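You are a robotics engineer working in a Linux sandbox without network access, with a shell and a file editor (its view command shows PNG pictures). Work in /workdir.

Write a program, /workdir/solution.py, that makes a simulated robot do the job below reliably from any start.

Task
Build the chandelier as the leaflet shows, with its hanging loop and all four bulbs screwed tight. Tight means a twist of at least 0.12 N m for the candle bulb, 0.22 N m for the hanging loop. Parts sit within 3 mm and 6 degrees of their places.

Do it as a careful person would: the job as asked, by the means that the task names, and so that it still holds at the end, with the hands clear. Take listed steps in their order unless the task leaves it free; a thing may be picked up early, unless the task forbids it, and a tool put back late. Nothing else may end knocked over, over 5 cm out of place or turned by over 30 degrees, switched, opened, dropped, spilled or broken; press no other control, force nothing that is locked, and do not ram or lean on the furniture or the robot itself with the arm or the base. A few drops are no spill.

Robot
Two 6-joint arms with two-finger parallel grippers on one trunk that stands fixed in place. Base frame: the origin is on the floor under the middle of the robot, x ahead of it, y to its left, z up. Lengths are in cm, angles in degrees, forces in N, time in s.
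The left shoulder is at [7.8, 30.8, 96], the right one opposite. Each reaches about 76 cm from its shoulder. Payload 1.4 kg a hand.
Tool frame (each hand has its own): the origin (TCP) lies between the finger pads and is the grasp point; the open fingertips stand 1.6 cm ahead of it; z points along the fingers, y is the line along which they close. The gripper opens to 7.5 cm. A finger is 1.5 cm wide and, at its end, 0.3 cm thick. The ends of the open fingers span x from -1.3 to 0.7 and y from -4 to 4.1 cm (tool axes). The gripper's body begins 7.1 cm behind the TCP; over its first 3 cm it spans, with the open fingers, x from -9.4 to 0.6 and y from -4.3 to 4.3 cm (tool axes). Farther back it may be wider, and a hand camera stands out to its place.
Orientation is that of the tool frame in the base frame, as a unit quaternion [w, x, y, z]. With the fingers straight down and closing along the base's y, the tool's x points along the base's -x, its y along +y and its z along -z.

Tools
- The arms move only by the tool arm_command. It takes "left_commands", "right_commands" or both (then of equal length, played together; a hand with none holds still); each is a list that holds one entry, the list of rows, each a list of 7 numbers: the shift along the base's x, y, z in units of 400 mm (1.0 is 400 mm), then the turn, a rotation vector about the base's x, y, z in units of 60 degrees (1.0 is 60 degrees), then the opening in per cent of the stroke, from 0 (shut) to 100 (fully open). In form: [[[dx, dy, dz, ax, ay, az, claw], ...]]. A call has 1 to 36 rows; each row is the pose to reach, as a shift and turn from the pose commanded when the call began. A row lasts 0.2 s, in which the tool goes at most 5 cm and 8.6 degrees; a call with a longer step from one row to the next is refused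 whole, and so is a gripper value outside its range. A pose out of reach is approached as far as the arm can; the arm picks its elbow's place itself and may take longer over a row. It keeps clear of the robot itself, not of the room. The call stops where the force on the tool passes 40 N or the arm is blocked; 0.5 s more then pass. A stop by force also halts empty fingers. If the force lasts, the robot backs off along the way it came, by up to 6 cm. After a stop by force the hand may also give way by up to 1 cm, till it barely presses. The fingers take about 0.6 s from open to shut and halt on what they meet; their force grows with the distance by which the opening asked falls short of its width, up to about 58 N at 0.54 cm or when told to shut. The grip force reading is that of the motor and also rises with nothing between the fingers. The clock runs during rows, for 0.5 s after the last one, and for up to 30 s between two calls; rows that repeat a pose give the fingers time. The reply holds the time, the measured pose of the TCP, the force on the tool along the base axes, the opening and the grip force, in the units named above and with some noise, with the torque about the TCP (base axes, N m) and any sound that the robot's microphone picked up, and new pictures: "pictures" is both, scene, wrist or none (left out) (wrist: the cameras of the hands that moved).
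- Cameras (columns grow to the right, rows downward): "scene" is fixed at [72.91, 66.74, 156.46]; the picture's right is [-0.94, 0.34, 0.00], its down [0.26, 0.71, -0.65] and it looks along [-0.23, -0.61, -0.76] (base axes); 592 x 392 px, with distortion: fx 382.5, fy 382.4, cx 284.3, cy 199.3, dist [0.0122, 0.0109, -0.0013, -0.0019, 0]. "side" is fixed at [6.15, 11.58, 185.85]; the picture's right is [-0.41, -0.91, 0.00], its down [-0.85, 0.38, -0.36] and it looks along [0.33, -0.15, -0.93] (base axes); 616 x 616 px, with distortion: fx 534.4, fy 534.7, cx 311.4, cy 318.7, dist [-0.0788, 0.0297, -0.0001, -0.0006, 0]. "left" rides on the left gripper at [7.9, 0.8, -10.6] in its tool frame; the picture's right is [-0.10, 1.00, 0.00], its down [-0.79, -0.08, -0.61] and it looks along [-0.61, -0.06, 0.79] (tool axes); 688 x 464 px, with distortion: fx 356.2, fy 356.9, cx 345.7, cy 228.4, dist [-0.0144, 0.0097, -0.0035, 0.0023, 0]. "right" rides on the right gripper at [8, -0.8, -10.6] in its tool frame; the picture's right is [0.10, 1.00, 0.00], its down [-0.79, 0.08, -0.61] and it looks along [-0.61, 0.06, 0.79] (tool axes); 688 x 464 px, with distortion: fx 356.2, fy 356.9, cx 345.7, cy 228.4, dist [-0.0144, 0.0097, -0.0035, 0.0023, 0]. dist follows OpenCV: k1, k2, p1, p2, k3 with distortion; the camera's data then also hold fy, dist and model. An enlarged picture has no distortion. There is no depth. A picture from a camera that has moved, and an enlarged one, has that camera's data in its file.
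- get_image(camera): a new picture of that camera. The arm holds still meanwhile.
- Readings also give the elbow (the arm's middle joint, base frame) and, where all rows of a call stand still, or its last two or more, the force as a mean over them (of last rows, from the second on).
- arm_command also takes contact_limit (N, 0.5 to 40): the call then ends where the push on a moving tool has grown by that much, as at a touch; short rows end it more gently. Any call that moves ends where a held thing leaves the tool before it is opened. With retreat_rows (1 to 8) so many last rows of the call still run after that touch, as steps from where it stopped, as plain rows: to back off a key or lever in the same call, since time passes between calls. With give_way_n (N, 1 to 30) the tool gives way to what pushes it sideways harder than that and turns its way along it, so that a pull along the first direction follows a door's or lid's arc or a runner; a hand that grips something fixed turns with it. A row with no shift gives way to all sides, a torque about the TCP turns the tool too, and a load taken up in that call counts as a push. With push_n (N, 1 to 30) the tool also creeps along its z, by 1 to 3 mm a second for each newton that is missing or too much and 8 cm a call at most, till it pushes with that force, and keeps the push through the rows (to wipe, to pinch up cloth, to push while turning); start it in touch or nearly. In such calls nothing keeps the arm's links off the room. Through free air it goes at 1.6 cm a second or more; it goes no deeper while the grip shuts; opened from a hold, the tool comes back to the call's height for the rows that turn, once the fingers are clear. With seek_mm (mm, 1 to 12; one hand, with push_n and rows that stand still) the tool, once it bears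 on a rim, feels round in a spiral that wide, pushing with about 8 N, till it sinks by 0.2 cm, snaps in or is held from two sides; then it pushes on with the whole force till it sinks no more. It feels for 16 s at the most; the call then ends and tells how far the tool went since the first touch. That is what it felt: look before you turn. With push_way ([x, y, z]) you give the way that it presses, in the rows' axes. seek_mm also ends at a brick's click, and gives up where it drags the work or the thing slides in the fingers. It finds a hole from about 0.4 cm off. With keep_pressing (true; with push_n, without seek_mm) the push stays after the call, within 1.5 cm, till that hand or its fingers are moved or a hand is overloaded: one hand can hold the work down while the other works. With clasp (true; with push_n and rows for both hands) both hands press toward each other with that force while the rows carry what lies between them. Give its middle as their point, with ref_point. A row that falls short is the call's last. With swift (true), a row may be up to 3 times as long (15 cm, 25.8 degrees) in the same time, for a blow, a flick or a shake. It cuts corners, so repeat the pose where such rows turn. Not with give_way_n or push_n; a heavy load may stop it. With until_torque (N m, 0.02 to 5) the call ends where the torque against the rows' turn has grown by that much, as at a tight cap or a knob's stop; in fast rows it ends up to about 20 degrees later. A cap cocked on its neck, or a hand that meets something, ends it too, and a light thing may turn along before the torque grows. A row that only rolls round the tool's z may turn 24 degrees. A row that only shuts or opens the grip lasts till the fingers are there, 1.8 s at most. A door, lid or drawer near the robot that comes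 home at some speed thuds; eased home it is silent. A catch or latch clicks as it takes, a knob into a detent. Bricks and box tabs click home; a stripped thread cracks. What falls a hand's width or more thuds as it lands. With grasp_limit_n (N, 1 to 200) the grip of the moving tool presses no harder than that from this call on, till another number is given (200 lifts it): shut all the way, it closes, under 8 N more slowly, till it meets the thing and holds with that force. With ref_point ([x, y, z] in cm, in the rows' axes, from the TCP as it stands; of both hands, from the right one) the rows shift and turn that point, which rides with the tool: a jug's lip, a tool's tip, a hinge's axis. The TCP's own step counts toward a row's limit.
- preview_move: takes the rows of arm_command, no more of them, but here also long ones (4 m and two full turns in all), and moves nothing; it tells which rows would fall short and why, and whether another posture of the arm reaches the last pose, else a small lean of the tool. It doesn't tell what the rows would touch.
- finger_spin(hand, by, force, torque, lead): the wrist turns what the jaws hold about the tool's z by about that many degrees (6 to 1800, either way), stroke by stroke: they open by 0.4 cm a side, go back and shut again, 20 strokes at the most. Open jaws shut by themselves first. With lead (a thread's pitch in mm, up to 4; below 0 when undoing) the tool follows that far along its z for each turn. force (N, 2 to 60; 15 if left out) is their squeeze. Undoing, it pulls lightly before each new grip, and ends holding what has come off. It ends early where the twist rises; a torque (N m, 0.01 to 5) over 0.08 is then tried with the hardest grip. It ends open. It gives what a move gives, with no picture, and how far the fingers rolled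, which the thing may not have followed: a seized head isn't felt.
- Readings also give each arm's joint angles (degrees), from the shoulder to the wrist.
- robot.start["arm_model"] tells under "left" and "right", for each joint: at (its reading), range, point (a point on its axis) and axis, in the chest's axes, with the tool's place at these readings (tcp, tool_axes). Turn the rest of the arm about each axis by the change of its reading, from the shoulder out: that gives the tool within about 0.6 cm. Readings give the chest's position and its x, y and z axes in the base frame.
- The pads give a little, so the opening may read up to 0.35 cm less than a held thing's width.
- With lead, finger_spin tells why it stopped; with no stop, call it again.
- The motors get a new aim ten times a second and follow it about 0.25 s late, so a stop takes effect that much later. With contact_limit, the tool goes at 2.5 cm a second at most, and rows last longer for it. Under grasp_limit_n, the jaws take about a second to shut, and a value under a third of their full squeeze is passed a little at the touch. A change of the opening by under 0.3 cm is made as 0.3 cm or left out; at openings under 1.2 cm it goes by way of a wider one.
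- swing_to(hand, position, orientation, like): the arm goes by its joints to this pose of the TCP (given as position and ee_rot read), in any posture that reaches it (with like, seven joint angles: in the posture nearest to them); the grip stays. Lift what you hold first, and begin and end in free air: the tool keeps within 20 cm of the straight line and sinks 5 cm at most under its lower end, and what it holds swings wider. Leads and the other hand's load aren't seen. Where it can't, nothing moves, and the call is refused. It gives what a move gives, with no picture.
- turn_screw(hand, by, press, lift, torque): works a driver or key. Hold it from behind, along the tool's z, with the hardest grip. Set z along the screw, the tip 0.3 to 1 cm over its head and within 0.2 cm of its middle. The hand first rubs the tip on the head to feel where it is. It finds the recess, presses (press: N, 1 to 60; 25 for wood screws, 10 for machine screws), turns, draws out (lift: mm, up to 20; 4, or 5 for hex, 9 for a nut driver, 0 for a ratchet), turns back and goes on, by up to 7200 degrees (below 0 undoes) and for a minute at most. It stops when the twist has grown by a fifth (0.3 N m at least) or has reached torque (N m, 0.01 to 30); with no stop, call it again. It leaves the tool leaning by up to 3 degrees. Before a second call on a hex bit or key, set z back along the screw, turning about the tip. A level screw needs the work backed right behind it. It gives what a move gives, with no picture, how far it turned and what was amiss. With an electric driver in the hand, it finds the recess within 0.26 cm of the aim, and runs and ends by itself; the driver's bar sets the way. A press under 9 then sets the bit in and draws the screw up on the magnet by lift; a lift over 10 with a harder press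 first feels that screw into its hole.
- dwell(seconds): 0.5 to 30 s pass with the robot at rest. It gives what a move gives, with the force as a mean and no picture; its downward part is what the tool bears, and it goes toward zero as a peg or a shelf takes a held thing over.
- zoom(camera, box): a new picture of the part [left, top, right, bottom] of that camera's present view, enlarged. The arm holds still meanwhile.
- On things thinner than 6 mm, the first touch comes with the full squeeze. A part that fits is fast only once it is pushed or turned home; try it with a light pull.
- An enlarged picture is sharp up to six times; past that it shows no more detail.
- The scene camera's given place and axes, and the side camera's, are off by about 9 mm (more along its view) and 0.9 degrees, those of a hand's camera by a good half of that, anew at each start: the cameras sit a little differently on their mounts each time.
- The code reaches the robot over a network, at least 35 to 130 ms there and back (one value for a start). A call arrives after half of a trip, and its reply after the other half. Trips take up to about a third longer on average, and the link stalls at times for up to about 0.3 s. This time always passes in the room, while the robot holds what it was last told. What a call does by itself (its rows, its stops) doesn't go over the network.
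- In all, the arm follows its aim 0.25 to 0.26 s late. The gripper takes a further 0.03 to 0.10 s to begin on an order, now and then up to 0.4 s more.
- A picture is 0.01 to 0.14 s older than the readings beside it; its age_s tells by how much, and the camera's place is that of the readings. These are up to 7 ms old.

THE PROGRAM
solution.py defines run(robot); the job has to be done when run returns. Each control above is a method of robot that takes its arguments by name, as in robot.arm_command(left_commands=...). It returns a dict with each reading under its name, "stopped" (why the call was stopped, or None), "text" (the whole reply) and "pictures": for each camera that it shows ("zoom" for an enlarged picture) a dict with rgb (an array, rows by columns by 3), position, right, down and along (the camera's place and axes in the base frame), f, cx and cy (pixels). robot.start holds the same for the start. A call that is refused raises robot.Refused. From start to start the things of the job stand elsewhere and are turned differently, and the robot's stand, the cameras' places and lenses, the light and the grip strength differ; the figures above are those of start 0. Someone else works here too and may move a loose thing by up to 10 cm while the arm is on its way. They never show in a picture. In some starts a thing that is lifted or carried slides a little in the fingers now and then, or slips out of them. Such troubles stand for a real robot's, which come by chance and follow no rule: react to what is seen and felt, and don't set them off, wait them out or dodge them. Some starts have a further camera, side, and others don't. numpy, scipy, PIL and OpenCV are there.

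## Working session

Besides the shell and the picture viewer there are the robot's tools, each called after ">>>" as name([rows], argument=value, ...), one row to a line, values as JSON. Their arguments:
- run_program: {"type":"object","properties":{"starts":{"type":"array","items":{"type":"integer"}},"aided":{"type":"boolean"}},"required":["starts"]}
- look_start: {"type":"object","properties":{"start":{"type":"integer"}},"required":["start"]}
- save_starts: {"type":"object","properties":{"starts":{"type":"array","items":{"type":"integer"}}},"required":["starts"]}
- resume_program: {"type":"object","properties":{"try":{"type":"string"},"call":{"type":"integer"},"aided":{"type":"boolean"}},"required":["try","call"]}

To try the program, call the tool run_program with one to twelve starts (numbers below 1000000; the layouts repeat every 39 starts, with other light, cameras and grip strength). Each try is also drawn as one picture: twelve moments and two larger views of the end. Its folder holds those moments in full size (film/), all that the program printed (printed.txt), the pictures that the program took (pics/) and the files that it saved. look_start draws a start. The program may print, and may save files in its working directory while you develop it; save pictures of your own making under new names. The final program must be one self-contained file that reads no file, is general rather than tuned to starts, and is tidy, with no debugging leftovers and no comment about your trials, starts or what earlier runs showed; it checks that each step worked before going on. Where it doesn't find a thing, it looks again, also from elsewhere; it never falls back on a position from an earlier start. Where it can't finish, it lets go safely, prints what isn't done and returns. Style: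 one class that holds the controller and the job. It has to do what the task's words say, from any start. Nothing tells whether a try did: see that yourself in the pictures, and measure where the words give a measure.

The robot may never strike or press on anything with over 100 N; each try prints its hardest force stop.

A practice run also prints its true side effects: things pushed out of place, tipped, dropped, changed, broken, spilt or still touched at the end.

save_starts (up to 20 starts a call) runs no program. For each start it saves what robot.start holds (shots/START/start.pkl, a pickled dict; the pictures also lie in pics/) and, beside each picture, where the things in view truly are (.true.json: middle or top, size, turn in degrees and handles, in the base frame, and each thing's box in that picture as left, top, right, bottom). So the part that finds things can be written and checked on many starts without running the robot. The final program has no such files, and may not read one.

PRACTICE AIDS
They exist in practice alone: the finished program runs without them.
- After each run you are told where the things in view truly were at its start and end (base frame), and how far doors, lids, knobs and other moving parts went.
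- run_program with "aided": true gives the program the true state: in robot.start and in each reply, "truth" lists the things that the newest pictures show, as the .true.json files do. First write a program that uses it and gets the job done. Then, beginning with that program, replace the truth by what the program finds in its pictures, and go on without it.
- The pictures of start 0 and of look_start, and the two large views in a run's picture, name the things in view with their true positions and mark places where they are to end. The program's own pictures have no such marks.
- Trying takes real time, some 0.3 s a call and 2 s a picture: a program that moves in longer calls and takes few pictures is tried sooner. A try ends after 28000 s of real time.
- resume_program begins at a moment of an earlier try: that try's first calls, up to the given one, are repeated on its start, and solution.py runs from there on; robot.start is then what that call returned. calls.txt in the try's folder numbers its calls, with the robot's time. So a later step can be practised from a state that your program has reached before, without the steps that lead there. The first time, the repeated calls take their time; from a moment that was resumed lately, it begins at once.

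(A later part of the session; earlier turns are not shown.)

```bash
cd /workdir/src; cat d_arm.py e_parts.py
```

```text
# ---------------------------------------------------------------- the arms

SIDE = {"left": 1, "right": -1}
OTHER = {"left": "right", "right": "left"}
LOWEST = np.array([-148.0, -88.0, 24.0, -88.0, 2.0, -118.0])
HIGHEST = np.array([173.0, 118.0, 175.0, 88.0, 178.0, 118.0])
UPPER_ARM, FOREARM, WRIST, HAND = 26.4, np.array([24.5, 0.0, 6.0]), 7.41, np.array([4.4, 0.0, 16.62])
STROKE = 7.5
# The joints' stiffness (N m a radian), and how far friction makes them trail (degrees, and degrees per N m of load).
STIFFNESS = np.array([80.0, 80.0, 80.0, 10.0, 10.0, 10.0])
LAG, LAG_BY_LOAD = np.array([0.18, 0.12, 0.23, 0.13, 0.34, 0.22]), np.array([0.0, 0.072, 0.04, 0.316, 0.0, 0.0])
# The errors of an arm: joint zeros (6), shift (3) and tilt (2) of its foot, sag of the pitch joints (3),
# play of the first joint, shift (3) and turn (3) of the camera on its mount.
ERROR_MEAN = np.r_[np.zeros(11), 0.04, 0.1, 0.2, 0.135, np.zeros(6)]
ERROR_SPREAD = np.r_[0.5, 0.8, 1.2, 1.8, 1.4, 2.2, 0.8, 0.4, 0.5, 0.5, 1.2, 0.03, 0.1, 0.2, 0.02,
                     0.45, 0.45, 0.45, 0.35, 0.35, 0.35]


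def about(axis, angles):
    """Rotation matrices about the x (0), y (1) or z (2) axis for an array of angles."""
    angles = np.radians(np.asarray(angles, float))
    result = np.zeros(angles.shape + (3, 3))
    i, j = (axis + 1) % 3, (axis + 2) % 3
    result[..., axis, axis] = 1
    result[..., i, i] = result[..., j, j] = np.cos(angles)
    result[..., j, i] = np.sin(angles)
    result[..., i, j] = -np.sin(angles)
    return result


def poses(places, axes):
    places, axes = np.asarray(places, float), np.asarray(axes, float)
    result = np.zeros(np.broadcast_shapes(places.shape[:-1], axes.shape[:-2]) + (4, 4))
    result[..., :3, :3], result[..., :3, 3], result[..., 3, 3] = axes, places, 1
    return result


def foot(hand):
    return np.array([6.0, 30.0 * SIDE[hand], 96.0])


def links(hand, joints):
    """The frames of upper arm, forearm, wrist and tool for joint angles (any leading dimensions)."""
    q = np.moveaxis(np.asarray(joints, float), -1, 0)
    side = SIDE[hand]
    slew = about(2, -side * q[0])
    upper = slew @ about(1, q[1])
    fore = upper @ about(1, q[2] - 90)
    wrist = fore @ about(1, q[3] - 90)
    tool = wrist @ about(0, side * (q[4] - 90)) @ about(2, side * q[5]) @ DOWN
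    shoulder = foot(hand) + 2.0 * slew[..., 0]
    elbow = shoulder + UPPER_ARM * upper[..., 2]
    pitch = elbow + fore @ FOREARM
    knuckle = pitch - WRIST * wrist[..., 2]
    return poses(shoulder, upper), poses(elbow, fore), poses(pitch, wrist), poses(knuckle + tool @ HAND, tool)


def joints_for(hand, tool):
    """Joint angles for tool poses; past the arm's reach the elbow's angle falls below its range."""
    side = SIDE[hand]
    knuckle = tool[..., :3, 3] - tool[..., :3, :3] @ HAND - foot(hand)
    slew = np.degrees(np.arctan2(knuckle[..., 1], knuckle[..., 0]))
    local = about(2, -slew) @ tool[..., :3, :3] @ DOWN
    pitch = np.arctan2(local[..., 0, 2], local[..., 2, 2])
    yaw = -np.arcsin(np.clip(local[..., 1, 2], -1, 1))
    roll = np.arctan2(local[..., 1, 0], local[..., 1, 1])
    out = np.hypot(knuckle[..., 0], knuckle[..., 1]) - 2.0 + WRIST * np.sin(pitch)
    up = knuckle[..., 2] + WRIST * np.cos(pitch)
    span = np.hypot(out, up)
    cosine = (UPPER_ARM ** 2 + span ** 2 - FOREARM @ FOREARM) / (2 * UPPER_ARM * span)
    lean = np.arctan2(out, up) - np.arccos(np.clip(cosine, -1, 1))
    fore = np.arctan2(FOREARM[2], FOREARM[0]) - np.arctan2(up - UPPER_ARM * np.cos(lean), out - UPPER_ARM * np.sin(lean))
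    angles = np.degrees([lean, fore - lean, pitch - fore, side * yaw, side * roll])
    return np.stack([-side * slew, angles[0], wrap(angles[1]) + 90, wrap(angles[2] + 90), angles[3] + 90, angles[4]], -1)


def joint_room(joints):
    return np.minimum(joints - LOWEST, HIGHEST - joints).min(-1)


def weight_torques(hand, joints):
    """The torques (N m) with which the arm's own weight loads its joints."""
    upper, fore, wrist, tool = links(hand, joints)
    places = [frame[..., :3, 3] for frame in (upper, fore, wrist)] + [tool[..., :3, 3] - tool[..., :3, :3] @ (HAND - 3 * Z)]
    out = [(place * about(2, -SIDE[hand] * joints[..., 0])[..., 0]).sum(-1) * 0.098 for place in places]
    masses = [(1.4, (out[0] + out[1]) / 2), (0.9, (out[1] + out[2]) / 2), (0.4, out[2]), (0.9, out[3])]
    torques = np.zeros(np.shape(joints))
    for k, first in enumerate((0, 1, 3)):
        torques[..., k + 1] = sum(mass * (place - out[k]) for mass, place in masses[first:])
    return torques


def joint_errors(hand, joints, errors, play):
    """How far the joints truly stand from their readings."""
    return errors[:6] + np.r_[0, errors[11:14], 0, 0] * weight_torques(hand, joints) - np.eye(6)[0] * errors[14] * play


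def joint_commands(hand, path, sides, loads):
    """What to command so that the soft joints follow a path from these sides under loads.

    A load is a point in the tool frame and the force (N, for each row or for all) that the tool exerts there."""
    changes = (links(hand, path[:, None] + np.eye(6))[3] - links(hand, path)[3][:, None])[..., :3, :]
    torques = sum(np.degrees((changes @ np.r_[point, 1] * force[..., None, :]).sum(-1)) / 100 for point, force in loads)
    lag = LAG + LAG_BY_LOAD * np.abs(weight_torques(hand, path) - torques)
    return np.clip(path + np.degrees(torques / STIFFNESS) + sides * lag, LOWEST - 1, HIGHEST + 1)


def foot_error(hand, errors):
    return nudge(pose(foot(hand)), np.r_[errors[6:11], 0]) @ pose(-foot(hand))


def true_tool(hand, joints, errors, play=0.0):
    """Where the tool truly is at these joint readings."""
    return foot_error(hand, errors) @ links(hand, joints + joint_errors(hand, joints, errors, play))[3]


def readings_for(hand, tool, errors, play=0.0):
    """The joint readings at which the tool truly has these poses."""
    joints = joints_for(hand, inverse(foot_error(hand, errors)) @ tool)
    return joints - joint_errors(hand, joints - errors[:6], errors, play)


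def aim(yaw, tilt=0.0, lean=0.0):
    """Tool axes: fingers down, tilted forward along the heading yaw, and leant about that heading."""
    return about(2, yaw) @ about(0, lean) @ about(1, -np.asarray(tilt)) @ DOWN


# ---------------------------------------------------------------- the kit

TABLE = 74.0
ON_TABLE = (1.0, 1.0, 0.01, 0.02, 0.02, 10.0)
IN_HAND = (0.3, 0.1, 0.3, 1.5, 6.0, 2.0)
HUB_TOP, STEM_TOP, SLOT_AT = 3.56, 18.4, 3.0
TUBE_AT, TUBE_TOP, TENON_FOOT = 9.6, 12.2, 1.5
RACK_TOP, RACK_PITCH, BLOCK_TOP, BLOCK_HOLE_AT = 0.6, 5.2, 1.9, 3.2
PIN = 1.39
# A thread: the twist (N m) that it needs, its pitch, and how far (degrees) it is turned before small steps begin.
LOOP_THREAD, BULB_THREAD = Record(twist=0.22, pitch=0.18, run=1150), Record(twist=0.12, pitch=0.26, run=2000)
RACK_PLACES = [pose([0, (k - 1.5) * RACK_PITCH, RACK_TOP]) for k in range(4)]
BLOCK_HOLES = [pose(turn(Z * 90 * k) @ (X + Y) * BLOCK_HOLE_AT) for k in range(4)]


def lying(along, height, dip, roll=0.0):
    """The rest of a part on its side: the point along its axis lies at this height and the axis dips toward x."""
    return pose(height * Z, turn(Y * (90 + dip)) @ turn(Z * roll)) @ pose(-along * Z)


def upturned(height):
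    return pose(height * Z, turn(X * 180))


def kind(name, count, shape, rests, period=0, grips=(), squeeze=40, weight=0.0, tip=(0, 0, 0), peg=False, fallen=(),
         tone=(0.0, 9.0), yaws=None, wide=0.0):
    """A sort of thing. It looks the same when turned about its z by the period, or by any angle if that is 0.

    It is found in one of its rests, or in a fallen one after a mishap. A grip is the point on an upright axis
    where the pads meet it, how far ahead of the TCP that lies, and its width there. Squeeze and weight are in N.
    The tip is the middle of the face that meets its seat first: the end of a peg, or else the mouth of a bore.
    The tone bounds its lightness as a share of the table's, and the yaws how it may be turned.
    It is given as wide if it is wider above its grip.
    """
    return Record(name=name, count=count, shape=shape, rests=rests, period=period, grips=grips, squeeze=squeeze,
                  weight=weight, tip=np.array(tip, float), peg=peg, fallen=list(fallen), tone=tone, yaws=yaws,
                  wide=wide, grasps=None)


def hub_shape():
    corners = [(SLOT_AT + 1.03 * a, 0.63 * b, HUB_TOP) for a, b in ((-1, -1), (1, -1), (1, 1), (-1, 1))]
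    slot = [line(corners[k - 1], corners[k], Z, 8 if k % 2 else 5) for k in range(4)]
    return union(lathe([(0, 0), (5.17, 0), (5.17, HUB_TOP), (0, HUB_TOP)], [1, 2]),
                 lathe([(0, HUB_TOP), (0.49, HUB_TOP), (0.49, STEM_TOP - 1.2), (0.49, STEM_TOP - 0.6), (0.49, STEM_TOP),
                        (0, STEM_TOP)], []), marks(ring(0.49, STEM_TOP, 20)),
                 *[marks(*slot, frame=pose(axes=turn(Z * 90 * k))) for k in range(4)])


def arm_shape():
    tube = pose(TUBE_AT * X)
    profile = [(0, 0), (0.88, 0), (0.88, 5.17), (1.35, 5.17), (1.35, 5.57), (0.88, 5.57), (0.88, TUBE_TOP),
               (0.62, TUBE_TOP), (0.62, 10.9), (0, 10.9)]
    return union(lathe(profile, [1, 3, 4, 5, 6, 7], tube), marks(ring(0.88, 10.6), frame=tube),
                 box((-0.95, -0.575, 3.65), (TUBE_AT, 0.575, 4.75)), box((-1.0, -0.57, TENON_FOOT), (1.0, 0.57, 3.65)))


def loop_shape():
    angles = np.radians(np.arange(15, 360, 30))
    return union(lathe([(0.55, 0), (1.36, 0), (1.36, 2.0), (0, 2.0), (0, 1.3), (0.55, 1.3)], [0, 1, 2]),
                 lathe(np.c_[1.68 + 0.37 * np.cos(angles), 0.37 * np.sin(angles)], [], pose(3.58 * Z, turn(X * 90))))


def block_shape():
    hole = ring(0.67, BLOCK_TOP)
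    hole[:, 6:9] = Z
    return union(box((-5.5, -5.5, 0), (5.5, 5.5, BLOCK_TOP)), *[marks(hole, frame=place) for place in BLOCK_HOLES])


def rack_shape():
    pockets = [hull(list(itertools.product((-1.8, 1.8), (y - 1.4, y + 1.4), (0, 3.0))))
               for y in (np.arange(4) - 1.5) * RACK_PITCH]
    return union(box((-2.5, -10.3, 0), (10.8, 10.3, RACK_TOP)), *pockets)


def round_shape(profile, creases):
    return union(lathe(profile, creases))


STANDING = [np.eye(4)]
HUB = kind("hub", 1, hub_shape(), STANDING, 90, [((0, 0, z), 0.0, 0.98) for z in (13.5, 16.0, 9.0)], 200)
ARM = kind("arm", 4, arm_shape(), [pose(RACK_TOP * Z - 5 * X)], 360,
           [((TUBE_AT, 0, 10.2), 0.0, 1.76), ((TUBE_AT, 0, 11.0), 0.3, 1.76)], 200, 1.3, TENON_FOOT * Z, True,
           [lying(5.4, 1.1, 0.0, roll) for roll in (90, -90)])
COVER = kind("hub cover", 1,
             round_shape([(0.57, 0), (4.39, 0), (4.39, 0.39), (1.6, 1.3), (1.6, 3.0), (0.57, 3.0)], [1, 2, 3, 4, 5]),
             STANDING, 0, [((0, 0, 2.4), 0.7, 3.2)], weight=1.0)
COLUMN = kind("oak column", 1,
              round_shape([(0.57, 0), (1.21, 0), (1.74, 1.46), (2.0, 2.92), (1.61, 5.36), (1.2, 7.8), (0.57, 7.8)],
                          [0, 1, 5, 6]),
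              STANDING, 0, [((0, 0, 2.92), 0.2, 4.0)], weight=0.4, fallen=[lying(2.92, 2.0, 9.0)])
COLLAR = kind("brass collar", 1, round_shape([(0.57, 0), (1.8, 0), (1.8, 1.09), (0.9, 1.6), (0.57, 1.6)], [0, 1, 2, 4]),
              STANDING, 0, [((0, 0, 0.9), 0.9, 3.6), ((0, 0, 1.1), 1.0, 3.6)], weight=0.4)
LOOP = kind("hanging loop", 1, loop_shape(), [lying(2.5, 1.11, 15.7, 90.0)], 180, [((0, 0, 0.85), 0.5, 2.72)],
            weight=0.4, fallen=STANDING, tone=(0.0, 0.58), wide=4.1)
CUP = kind("candle cup", 4,
           round_shape([(0.97, 0), (2.32, 0), (2.65, 0.75), (2.65, 1.7), (2.34, 1.7), (2.34, 1.2), (0.97, 1.2)],
                       [0, 1, 3, 4, 5, 6]),
           STANDING, 0, [((0, 0, 1.3), 0.7, 5.3)], weight=0.4)
SLEEVE = kind("candle sleeve", 4, round_shape([(0.97, 0), (1.25, 0), (1.25, 5.2), (0.97, 5.2)], [0, 1, 2, 3]),
              STANDING, 0, [((0, 0, 3.0), 0.0, 2.5)], 20, 0.1, fallen=[lying(2.6, 1.25, 0.0)])
BULB = kind("candle bulb", 4,
            round_shape([(0, 0), (0.5, 0), (0.5, PIN), (0.9, PIN), (1.455, 2.78), (1.67, 4.0), (1.62, 5.2), (1.31, 6.5),
                         (0.77, 8.0), (0.15, 9.1), (0, 9.1)], [1, 2, 3]),
            [lying(4.5, 1.64, 2.6)], 0, [((0, 0, 4.4), 0.4, 3.34), ((0, 0, 4.4), 0.9, 3.34)], 25, 0.25, peg=True,
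            tone=(0.7, 9.0))
BLOCK = kind("bulb block", 1, block_shape(), STANDING, 90)
RACK = kind("rack", 1, rack_shape(), STANDING, 360)
FULL_RACK = kind("rack of arms", 1, union(RACK.shape, *[moved(ARM.shape, place) for place in RACK_PLACES]),
                 [pose(-5 * X)], 360)
LEAFLET = kind("leaflet", 1, union(box((0, -21.1, 0), (0.3, 21.1, 31.4), 1.5)), [pose(0.2 * Z, turn(Y * 30))], 360,
               yaws=(-16, 16))
AT_START = (HUB, FULL_RACK, COVER, COLUMN, COLLAR, LOOP, CUP, SLEEVE, BULB, BLOCK)


def seat(sort, base, frame, mouth, drops=(), thread=None):
    """A part's place in the frame of its base, which is the hub or the part on another seat.

    The part first meets the base when it is higher by the mouth. It is let go at one of the drops above its place,
    or where its thread begins."""
    return Record(kind=sort, base=base, frame=frame, mouth=mouth, drops=drops or (mouth - 0.5,), thread=thread,
                  part=None, effort=0.0, tries=0, turned=0.0, done=False)


def leaflet_steps():
    """The seats in the leaflet's order, step by step."""
    def on_stem(sort, height, *more):
        return [seat(sort, None, pose(height * Z), STEM_TOP - height, *more)]

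    def on_tubes(sort, height, *more):
        return [seat(sort, arm, pose([TUBE_AT, 0, height]), TUBE_TOP - height, *more) for arm in arms]

    arms = [seat(ARM, None, pose(axes=turn(Z * 90 * k)) @ pose(SLOT_AT * X), HUB_TOP - TENON_FOOT, (0.0,)) for k in range(4)]
    return [arms, on_stem(COVER, 4.75, (0.8, 2.6, 4.4)), on_stem(COLUMN, 7.75, (0.5, 2.2)), on_stem(COLLAR, 15.55, (0.4,)),
            on_stem(LOOP, 17.15, (), LOOP_THREAD), on_tubes(CUP, 5.57, (0.5, 1.8)), on_tubes(SLEEVE, 6.77, (0.5, 1.8)),
            on_tubes(BULB, TUBE_TOP - 1.36, (), BULB_THREAD)]


def thing(sort, frame, holder=None):
    """A thing of a kind: loose, standing in a holder, or on a seat of the chandelier."""
    return Record(kind=sort, shape=sort.shape, frame=frame, holder=holder, seat=None, rating=0.0, sightings=0.0)


def middle_of(item):
    return carry(item.frame, item.shape.middle)


def overlap(one, other):
    """How deep two things lie in each other; below zero, about how far they are apart."""
    apart = length(middle_of(one) - middle_of(other)) - one.shape.radius - other.shape.radius
    if apart > FIELD_REACH or one.holder is other or other.holder is one:
        return -FIELD_REACH
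    return -min(distance_to(b.shape, carry(inverse(b.frame) @ a.frame, np.vstack([a.shape.skin, a.shape.middle]))).min()
                for a, b in ((one, other), (other, one)))


def is_upright(frame):
    return abs(frame[2, 2]) > 0.95


def is_round(sort, frame):
    """Whether turning the thing about the vertical changes nothing."""
    return not sort.period and is_upright(frame)


# ---------------------------------------------------------------- the hands

MOUNT = {"left": pose([7.952, 0.755, -10.654], turn([-28.4, -31.38, 91.76])),
         "right": pose([7.961, -0.774, -10.623], turn([-30.57, -27.7, 81.11]))}


def hand_shape(opening):
    """What the hand hides from its own camera."""
    finger = np.array([(-0.8, 0, 1.7), (0.9, 0, 1.7), (0.9, 0.7, 1.7), (-0.8, 0.7, 1.7), (0.9, 0, -7), (0.9, 3.3, -7),
                       (-9.5, 0, -5.3), (-9.5, 3, -5.3), (0.9, 1.2, -1.3)]) + (opening / 2 - 0.15) * Y
    return union(hull(finger), hull(finger * (1, -1, 1)), hull(list(itertools.product((-9.6, 0.8), (-7, 7), (-6.3, -12)))))
```

```bash
cd /workdir/src; cat f_map.py g_room.py
```

```text
# ---------------------------------------------------------------- finding things

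SLACK = np.array([0.05, 0.05, 0.05, 0.08, 0.08, 0.08])
TILE = 16.0


def camera_pose(hand, joints, errors, play):
    return true_tool(hand, joints, errors, play) @ nudge(MOUNT[hand], errors[15:])


def camera_slopes(view, errors):
    """The camera's pose for a view by the arm's errors, and how it changes with each of them."""
    frame = camera_pose(view.hand, view.joints, errors, view.play)
    changed = [camera_pose(view.hand, view.joints, errors + 1e-3 * step, view.play) for step in np.eye(len(errors))]
    turns = np.array(changed)[:, :3, :3] @ frame[:3, :3].T
    shifts = np.array(changed)[:, :3, 3] - frame[:3, 3]
    return frame, np.c_[shifts, np.degrees(turns[:, (2, 0, 1), (1, 2, 0)])].T / 1e-3


def block_view(view, things):
    """Tell a view what may hide things from it."""
    view.blockers = [Record(shape=hand_shape(view.opening), frame=view.frame @ inverse(view.mount))] + list(things)


def register(view, things, covariance):
    """Move a view's camera, as far as its covariance allows, till the known things lie on their edges."""
    block_view(view, things)
    drawings = [(item, outline(view, item.shape, item.frame, item)) for item in things]
    if sum(len(drawn.pixels) for _, drawn in drawings) < 30:
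        return
    points = np.vstack([carry(item.frame, drawn.points) for item, drawn in drawings])
    drawn = Record(pixels=project(view, points)[0], across=np.vstack([drawn.across for _, drawn in drawings]))
    start, prior = view.frame, np.linalg.inv(covariance)

    def pull_toward(offset, weight):
        lever = -leverage(view, points, drawn.across, view.frame[:3, 3])
        weighted = lever.T * weight
        step = np.linalg.solve(prior + weighted @ lever, weighted @ offset - prior @ gap(view.frame, start))
        view.frame = nudge(view.frame, step)
        drawn.pixels = project(view, points)[0]

    lever = leverage(view, points, drawn.across, start[:3, 3])
    reach = np.clip(4 * np.sqrt(((lever @ covariance) * lever).sum(1).mean()), 14, 90)
    shrink, centre, choices = 3 if reach > 30 else 2, drawn.pixels.mean(0), []
    for angle in np.arange(-int(reach / 18), int(reach / 18) + 1) * 1.6:
        spin = turn(Z * angle)[:2, :2]
        turned = Record(pixels=(drawn.pixels - centre) @ spin.T + centre, across=drawn.across @ spin.T)
        shift, score = slide(view, turned, reach, shrink)
        choices.append((score, turned.pixels + shift))
    target = max(choices, key=lambda choice: choice[0])[1]
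    for _ in range(2):
        pull_toward(((target - drawn.pixels) * drawn.across).sum(1), 5 / len(points))
    for pixels in (9, 7, 6, 5, 4, 4, 3, 3, 2, 2):
        offset, weight = snap(view, drawn, pixels)
        pull_toward(offset, weight / pixels ** 2)


def trace(view, things, play=0):
    """Note in a view where it shows the edges of the things, and how well; each may be off by play pixels."""
    block_view(view, things)
    view.traces = []
    for item in things:
        drawn = outline(view, item.shape, item.frame, item)
        if drawn.share > 0.15 and len(drawn.pixels) >= 12 and drawn.scale > 4.5:
            if play:
                drawn.pixels += slide(view, drawn, play, 1)[0]
            offset, weight = snap(view, drawn, 2.5)
            view.traces.append(Record(item=item, points=drawn.points, across=drawn.across, weight=weight,
                                      lines=(drawn.pixels * drawn.across).sum(1) + offset,
                                      support=support(view, drawn), share=drawn.share * min(1, drawn.scale / 9)))


def rate(views, things):
    """Rate each thing by the support that it has over the views."""
    for item in things:
        traces = [(t.support, t.share) for view in views for t in view.traces if t.item is item]
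        supports, shares = np.reshape(traces, (-1, 2)).T
        item.sightings = shares.sum()
        item.rating = supports @ shares / (shares.sum() + 0.05)


def adjust(views, things, errors, rounds=3):
    """Bring the arms' errors, the views' cameras and the things' places into agreement with the traced edges.

    Returns the covariance of each arm's errors."""
    count = len(ERROR_MEAN)
    arms = {hand: np.arange(count) + count * k for k, hand in enumerate(SIDE)}
    places = {id(item): 2 * count + 6 * len(views) + 3 * k + np.arange(3) for k, item in enumerate(things)}
    size = 2 * count + 6 * len(views) + 3 * len(things)
    for later in range(rounds):
        stiffness, pull = np.eye(size) * 1e-2, np.zeros(size)

        def add(index, lever, weight, miss):
            stiffness[np.ix_(index, index)] += (lever.T * weight) @ lever
            pull[index] += (lever.T * weight) @ miss

        for hand, index in arms.items():
            add(index, np.eye(count), ERROR_SPREAD ** -2, ERROR_MEAN - errors[hand])
        for k, view in enumerate(views):
            camera = 2 * count + 6 * k + np.arange(6)
            expected, slopes = camera_slopes(view, errors[view.hand])
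            miss = gap(view.frame, expected)
            doubt = 1 + np.mean((miss / SLACK) ** 2) / 4 * (later > 0)
            add(np.r_[arms[view.hand], camera], np.c_[slopes, -np.eye(6)], SLACK ** -2 / doubt, miss)
            for t in view.traces:
                if id(t.item) in places and t.support > 0.15:
                    points = carry(t.item.frame, t.points)
                    miss = t.lines - (project(view, points)[0] * t.across).sum(1)
                    own = leverage(view, points, t.across, t.item.frame[:3, 3])[:, (0, 1, 5)]
                    own[:, 2] *= not is_round(t.item.kind, t.item.frame)
                    weight = t.weight * min(1, 40 / len(points)) / (1 + (miss / 1.5) ** 2)
                    lever = np.c_[-leverage(view, points, t.across, view.frame[:3, 3]), own]
                    add(np.r_[camera, places[id(t.item)]], lever, weight, miss)
        step = np.linalg.solve(stiffness, pull)
        for hand, index in arms.items():
            errors[hand] = errors[hand] + step[index]
        for k, view in enumerate(views):
            view.frame = nudge(view.frame, step[2 * count + 6 * k:][:6])
        for item in things:
            x, y, yaw = step[places[id(item)]]
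            item.frame = nudge(item.frame, np.array([x, y, 0, 0, 0, yaw]))
    held = np.linalg.inv(stiffness[:size - 3 * len(things), :size - 3 * len(things)])
    return {hand: held[np.ix_(index, index)] for hand, index in arms.items()}


def open_field(view):
    """A view's edges at about five pixels a cm, without those on or next to its blockers."""
    shrink = 2 if view.frame[2, 3] > TABLE + 26 else 3
    field = edge_field(view, shrink)
    v, u = np.mgrid[0:view.size[1]:6, 0:view.size[0]:6] + 2.5
    rays = np.c_[(np.c_[u.ravel(), v.ravel()] - view.centre) / view.f, np.ones(u.size)]
    free = in_sight(view, carry(view.frame, rays * 150), border=-6).reshape(u.shape).astype(np.float32)
    free = cv2.resize(cv2.erode(free, np.ones((3, 3))), None, fx=6 / shrink, fy=6 / shrink)
    return field * free[:field.shape[0], :field.shape[1], None], shrink


def wood_share(view, points):
    """The share of the points in a view's picture that lie on the table's colour."""
    pixels = project(view, points[in_sight(view, points)])[0]
    return sample(wood(view), pixels[None] / 4).mean() if len(pixels) > 3 else 0.0


def looks_right(view, item):
    """Whether a thing has the table around it and the lightness of its kind, or is too hidden to tell."""
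    drawn = outline(view, item.shape, item.frame, item)
    if drawn.share < 0.4:
        return True
    around = ring(item.shape.radius + 2, 0, 24)[:, :3] + np.r_[middle_of(item)[:2], TABLE]
    light = tones(view)[..., 0]
    table = np.median(light[2::4, 2::4][wood(view)[:light.shape[0] // 4, :light.shape[1] // 4] > 0.5])
    inside = np.median(sample(light, (drawn.pixels - 0.3 * drawn.scale * drawn.across)[None]))
    return wood_share(view, around) > 0.25 and item.kind.tone[0] < inside / table < item.kind.tone[1]


def guesses(views, things, wanted, centres, least):
    """Likely poses for the wanted (kind, rest) pairs in the tiles around the centres, where no known thing is."""
    fields = [open_field(view) for view in views]
    busy = [cv2.GaussianBlur(field[..., 0], (0, 0), 6) for field, _ in fields]
    grid = np.c_[np.mgrid[-TILE / 2:TILE / 2:0.5, -TILE / 2:TILE / 2:0.5].reshape(2, -1).T, np.zeros(int(2 * TILE) ** 2)]
    found = []
    for centre in centres:
        centre = np.r_[centre[:2], TABLE]
        useful, worth = [], np.zeros(len(grid), bool)
        for view, (field, shrink), edges in zip(views, fields, busy):
            ray = centre - view.frame[:3, 3]
            pixels = project(view, centre + grid + 1.5 * Z)[0][None]
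            lively = sample(edges, pixels / shrink, cv2.BORDER_CONSTANT)[0] > 0.06
            on_wood = sample(wood(view), pixels / 4, cv2.BORDER_CONSTANT).mean()
            if length(ray) < 66 and -ray[2] > 0.5 * length(ray) and lively.any() and on_wood > 0.1:
                useful.append((on_wood / length(ray), view, field, shrink))
                worth |= lively
        useful = sorted(useful, key=lambda entry: -entry[0])[:4]
        worth &= (clearances((centre + grid + Z)[:, None], np.zeros(1), things) > 0.9).all(1)
        for sort, rest in wanted if worth.any() else ():
            span = sort.yaws or (0, sort.period if is_upright(rest) else 360)
            yaws = [0] if is_round(sort, rest) else np.arange(*span, min(15, 45 / sort.shape.radius))
            frames = [pose(centre, turn(Z * yaw)) @ rest for yaw in yaws]
            scores = []
            for frame in frames:
                value, sight = sum(np.array(evidence(*entry[1:], sort.shape, frame, grid[worth])) for entry in useful)
                scores.append(value / (sight + 0.3) * (sight > 0.45))
            scores, shifts = np.array(scores), grid[worth]
            for _ in range(3):
                turned, shifted = np.unravel_index(scores.argmax(), scores.shape)
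                if scores[turned, shifted] > least:
                    found.append(thing(sort, pose(shifts[shifted]) @ frames[turned]))
                    found[-1].rating = scores[turned, shifted]
                    scores[:, np.linalg.norm(shifts - shifts[shifted], axis=1) < 2.5] = 0
    return found


def views_of(views, item, count=4):
    """The nearest views that show a thing."""
    good = [view for view in views if in_sight(view, carry(item.frame, item.shape.skin[::3]), item).mean() > 0.3]
    return sorted(good, key=lambda view: length(view.frame[:3, 3] - middle_of(item)))[:count]


def polish(views, item, spread=ON_TABLE, play=0.0):
    """Fit a thing closely. It is also tried turned and, if it lies on its side, shifted and end for end."""
    frames = [item.frame]
    if item.kind is HUB and rating_of(views, item.shape, item.frame, item)[1] > 0.5:
        frames += [spun(item.frame, middle_of(item), angle) for angle in (-36, -24, -12, 12, 24, 36)]
    if item.kind is FULL_RACK:
        frames += [item.frame @ pose(Y * shift) for shift in (-RACK_PITCH, RACK_PITCH)]
    if not is_upright(item.frame) and item.kind.yaws is None:
        along = unit(item.frame[:3, 2] * (1, 1, 0))
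        frames += [pose(along * shift) @ spun(item.frame, middle_of(item), angle)
                   for angle, shift in ((-12, 0), (12, 0), (0, -0.8), (0, 0.8), (180, -0.4), (180, 0.4))]
    item.frame, item.rating, item.sightings = best_fit(views, item.shape, frames, spread, COARSE + FINE[3:6], item, play=play)


def discover(views, things, wanted, centres, least):
    """Things of the wanted (kind, rest) pairs that the views show besides the known ones, the best first."""
    for view in views:
        block_view(view, things)
    rough = sorted(guesses(views, things, wanted, centres, 0.45 * least), key=lambda item: -item.rating)
    if any(sort is BULB for sort, _ in wanted):
        rough += [thing(BULB, raised(block.frame @ hole, BLOCK_TOP - PIN), block)
                  for block in things if block.kind is BLOCK for hole in BLOCK_HOLES]
    if any(sort is ARM for sort, _ in wanted):
        rough += [thing(ARM, rack.frame @ place, rack) for rack in things if rack.kind is RACK for place in RACK_PLACES]
    found = []
    for item in rough:
        good = views_of(views, item)
        if good and (item.holder or sum(other.kind is item.kind for other, _ in found) < item.kind.count + 2):
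            item.frame, item.rating, item.sightings = best_fit(good, item.shape, [item.frame], ON_TABLE, COARSE)
            if item.rating * min(1, item.sightings / 0.8) > 0.75 * least:
                polish(good, item)
            if item.rating * min(1, item.sightings / 0.8) > least and looks_right(good[0], item):
                found.append((item, good))
    kept = []
    for item, good in sorted(found, key=lambda entry: -entry[0].rating * entry[0].shape.radius ** 0.2):
        for view in good:
            block_view(view, list(things) + kept)
        apart = all(overlap(item, other) < 0.35 for other in list(things) + kept)
        if apart and rating_of(good, item.shape, item.frame)[1] > 0.65 * item.sightings:
            kept.append(item)
    return kept


def wood_votes(views, points):
    """For a grid of points: 1 where the views show wood, -1 where they show something else, 0 where unseen."""
    votes = np.zeros(points.shape[:2])
    for view in views:
        seen = in_sight(view, points.reshape(-1, 3)).reshape(votes.shape)
        votes += seen * (2 * sample(wood(view), project(view, points)[0] / 4 - 0.375) - 1)
    return np.clip(votes, -1, 1)


def table_bounds(views):
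    """The near edge and the two ends of the table."""
    xs, ys = np.arange(8.0, 56.0), np.arange(-90.0, 90.0)
    votes = wood_votes(views, np.dstack([*np.meshgrid(xs, ys, indexing="ij"), np.full((len(xs), len(ys)), TABLE)])) - 0.05
    along = np.cumsum(votes[xs > 30].sum(0))
    right, left = along[ys < 0].argmin(), (ys < 0).sum() + along[ys >= 0].argmax()
    near = np.cumsum(votes[:, right:left].sum(1)).argmin()
    return Record(near=xs[near] + 0.5, right=ys[right] + 0.5, left=ys[left] + 0.5, top=TABLE)


def find_leaflet(views, things):
    """The leaflet, if it shows. Its edges give its plane, and the wood beside it gives its two ends."""
    centres = [(x, y) for x in (58, 58 + TILE) for y in np.arange(-1.5, 2) * TILE]
    found = discover(views, things, [(LEAFLET, LEAFLET.rests[0])], centres, 0.2)[:1]
    for leaflet in found:
        for view in views:
            block_view(view, things)
        shifts = np.arange(-45, 45.1, 0.5)
        votes = wood_votes(views, carry(leaflet.frame, [[(0, y, z) for y in shifts] for z in (1, 2, 3)])).sum(0)
        leaflet.frame = leaflet.frame @ pose(Y * shifts[np.convolve(votes, np.ones(4 * 21 + 1), "same").argmin()])
        polish(views_of(views, leaflet), leaflet, play=0.8)
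    return found
# ---------------------------------------------------------------- room to move

# Balls (x, y, z, radius) that fill the links. A finger's are in rows: z, radius, first x, last x, count.
FINGER_ROWS = ((1.3, 0.2, -0.45, 0.45, 2), (0.6, 0.27, -1.15, 0.45, 3), (-0.3, 0.35, -1.85, 0.35, 3),
               (-1.4, 0.45, -2.8, 0.25, 3), (-2.8, 0.75, -3.8, 0.0, 3), (-4.5, 1.1, -5.6, -0.4, 3), (-5.8, 1.35, -8.2, -0.7, 4))
BODY_BALLS = ([(x, y, -8.3, 1.5) for x in (-8, -5.7, -3.2, -0.9) for y in (-3, -1, 1, 3)]
              + [(-4.45, 0, -11.5, 3.1), (-4.45, 0, -15.5, 3.1), (-8.3, 0, -10.2, 1.6), (8.3, 0, -12, 2.5)]
              + [(x, 0, -12.5, 0.9) for x in (1, 3, 5)])
LINK_BALLS = (np.array([(0, 0, UPPER_ARM, 5.0)]), np.array([(x, 0, 6, 4.8) for x in (0, 6, 12, 18)], float),
              np.array([(0, 0, 0, 4.6), (3, 0, -WRIST, 3.9), (7, 0, -WRIST, 3.9)]))
PARK = np.array([-45.0, -35.0, 115.0, 75.0, 90.0, 0.0])
YAWS, TILTS = np.arange(-180, 180, 15.0), np.arange(-150, 151, 7.5)


def hand_balls(opening):
    fingers = [(x, side * (opening / 2 + radius), z, radius) for z, radius, first, last, count in FINGER_ROWS
               for x in np.linspace(first, last, count) for side in (1, -1)]
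    balls = np.array(fingers + BODY_BALLS)
    balls[:, 3] += 0.04 * np.maximum(-balls[:, 2], 0)
    return balls


def arm_balls(hand, joints, errors, tool_balls):
    """Centres and radii of the balls of an arm for each row of joint readings."""
    frames = foot_error(hand, errors) @ np.array(links(hand, joints + joint_errors(hand, joints, errors, 0.0)))
    balls = (*LINK_BALLS, tool_balls)
    centres = [some[:, :3] @ frame[:, :3, :3].transpose(0, 2, 1) + frame[:, None, :3, 3] for frame, some in zip(frames, balls)]
    return np.concatenate(centres, 1), np.vstack(balls)[:, 3]


def clearances(centres, radii, obstacles):
    """For each row of balls, the room between them and each obstacle."""
    result = np.full((len(centres), len(obstacles)), FIELD_REACH)
    points = centres.reshape(-1, 3)
    squares, sizes = (points ** 2).sum(1), np.tile(radii, len(centres))
    for k, item in enumerate(obstacles):
        middle = middle_of(item)
        near = np.flatnonzero(squares - 2 * points @ middle + middle @ middle < (item.shape.radius + sizes + 4) ** 2)
        if len(near):
            room = np.full(len(points), FIELD_REACH)
            room[near] = distance_to(item.shape, carry(inverse(item.frame), points[near])) - sizes[near]
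            result[:, k] = room.reshape(len(centres), -1).min(1)
    return result


def trunk_for(hand):
    """The robot as this hand has to avoid it: its plate, mast and the arms' feet, and the other arm at rest."""
    centres, radii = arm_balls(OTHER[hand], PARK[None], ERROR_MEAN, hand_balls(STROKE))
    blocks = [((-30, -44, 60), (15.5, 44, 90)), ((-8, -6, 90), (6, 6, 190)),
              ((centres[0] - radii[:, None]).min(0), (centres[0] + radii[:, None]).max(0))]
    blocks += [(foot(side) - (5.5, 5.5, 6), foot(side) + (5.5, 5.5, 5)) for side in SIDE]
    shape = union(*[hull(list(itertools.product(*zip(*block)))) for block in blocks])
    return Record(shape=shape, frame=np.eye(4))


def grasps_of(sort):
    """The ways to hold a kind, by grip, tilt and yaw: the tool's pose in the thing's frame, and what each costs.

    Where the tip lies aside of the grip, the fingers should close along that line: so the camera sees the tip."""
    if sort.grasps is None:
        axes = aim(YAWS[None, :], TILTS[:, None])
        tools = np.array([poses(np.array(point) - ahead * axes[..., 2], axes) for point, ahead, _ in sort.grips])
        balls = hand_balls(sort.grips[0][2])
        balls[-len(BODY_BALLS):, 3] += 0.9
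        centres = balls[:, :3] @ np.swapaxes(tools[..., :3, :3], -1, -2) + tools[..., None, :3, 3]
        room = (distance_to(sort.shape, centres.reshape(-1, 3)).reshape(centres.shape[:-1]) - balls[:, 3]).min(-1)
        costs = np.minimum((TILTS[:, None] / 45) ** 2, 4) + 0.2 * np.arange(len(tools))[:, None, None]
        askew = np.cos(np.radians(YAWS)) ** 2 * (sort.grips[0][0][0] > 0)
        costs = costs + 4 * askew + 12 * (askew > 0.3)
        sort.grasps = Record(tools=tools, costs=np.where(room > -0.3, costs, np.inf), width=sort.grips[0][2])
    return sort.grasps


def turning_tools(sort, frame, yaws, tilts):
    """The tool's poses for turning a standing part about its axis, with the fingertips clear of what it sits on."""
    (point, ahead, _), axes = sort.grips[0], aim(yaws, tilts)
    return poses(carry(frame, point) - max(ahead, 1.9 - point[2]) * axes[..., 2], axes)


def girth(sort, frame):
    """The width past which the fingers come down to their grip on a thing at this pose."""
    return max(sort.grips[0][2], sort.wide * is_upright(frame))


def hover_over(item):
    """How far the hand rises from a thing till its fingers are clear of it."""
    top = carry(item.frame, item.shape.skin)[:, 2].max()
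    return float(np.clip(top - carry(item.frame, item.kind.grips[0][0])[2] + 2.8, 4.5, 7.5))


def joint_steps(hand, start, end, stride):
    """Joint angles from start to end, so close that the tool goes a stride (cm) or twice as many degrees at most."""
    tools = links(hand, np.linspace(start, end, 9))[3]
    shift = np.linalg.norm(np.diff(tools[:, :3, 3], axis=0), axis=1).max()
    cosine = ((tools[1:, :3, :3] * tools[:-1, :3, :3]).sum((1, 2)).min() - 1) / 2
    count = 8 * max(shift, np.degrees(np.arccos(min(cosine, 1))) / 2) / stride
    return np.linspace(start, end, int(count) + 2)[1:]


def find_way(hand, start, goal, free, random):
    """Joint angles to pass between two postures, such that free() holds all along; None if there is no way."""
    def grow(tree, target):
        """Extend the tree's nearest branch toward a target. Returns whether it has got there."""
        branch = min(tree, key=lambda branch: length((branch[-1] - target) * (1, 1, 0.9, 0.5, 0.4, 0.3)))
        steps = joint_steps(hand, branch[-1], target, 0.9)
        count = np.r_[free(steps), False].argmin()
        if count == len(steps) or count > 2:
            tree.append(branch + [target if count == len(steps) else steps[2 * count // 3]])
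        return count == len(steps)

    trees = [[start]], [[goal]]
    if grow(trees[0], goal):
        return [goal]
    for attempt in range(500):
        tree, other = trees[attempt % 2], trees[1 - attempt % 2]
        near = tree[random.integers(len(tree))][-1]
        stray = random.normal((0, -0.7, -0.3, 0.3, 0, 0), (0.8, 1, 1.3, 1, 0.6, 1.0)) * random.choice((1.5, 4, 8, 14))
        known = len(tree)
        pull = max(0, random.uniform(-0.5, 0.4)) * (other[0][0] - near)
        grow(tree, np.clip(near + pull + stray, LOWEST + 2, HIGHEST - 2))
        if len(tree) > known and grow(other, tree[-1][-1]):
            way = trees[0][-1] + trees[1][-1][-2::-1]
            break
    else:
        return None
    for _ in range(8 * len(way)):
        first, last = np.sort(random.uniform(-0.3, len(way) - 0.7, 2).clip(0, len(way) - 1))
        ends = [np.array([np.interp(at, range(len(way)), angles) for angles in np.transpose(way)]) for at in (first, last)]
        if np.ceil(last) - np.floor(first) > 1 and free(joint_steps(hand, *ends, 0.9)).all():
            way = way[:int(np.ceil(first))] + ends + way[int(last) + 1:]
    return way[1:]
```

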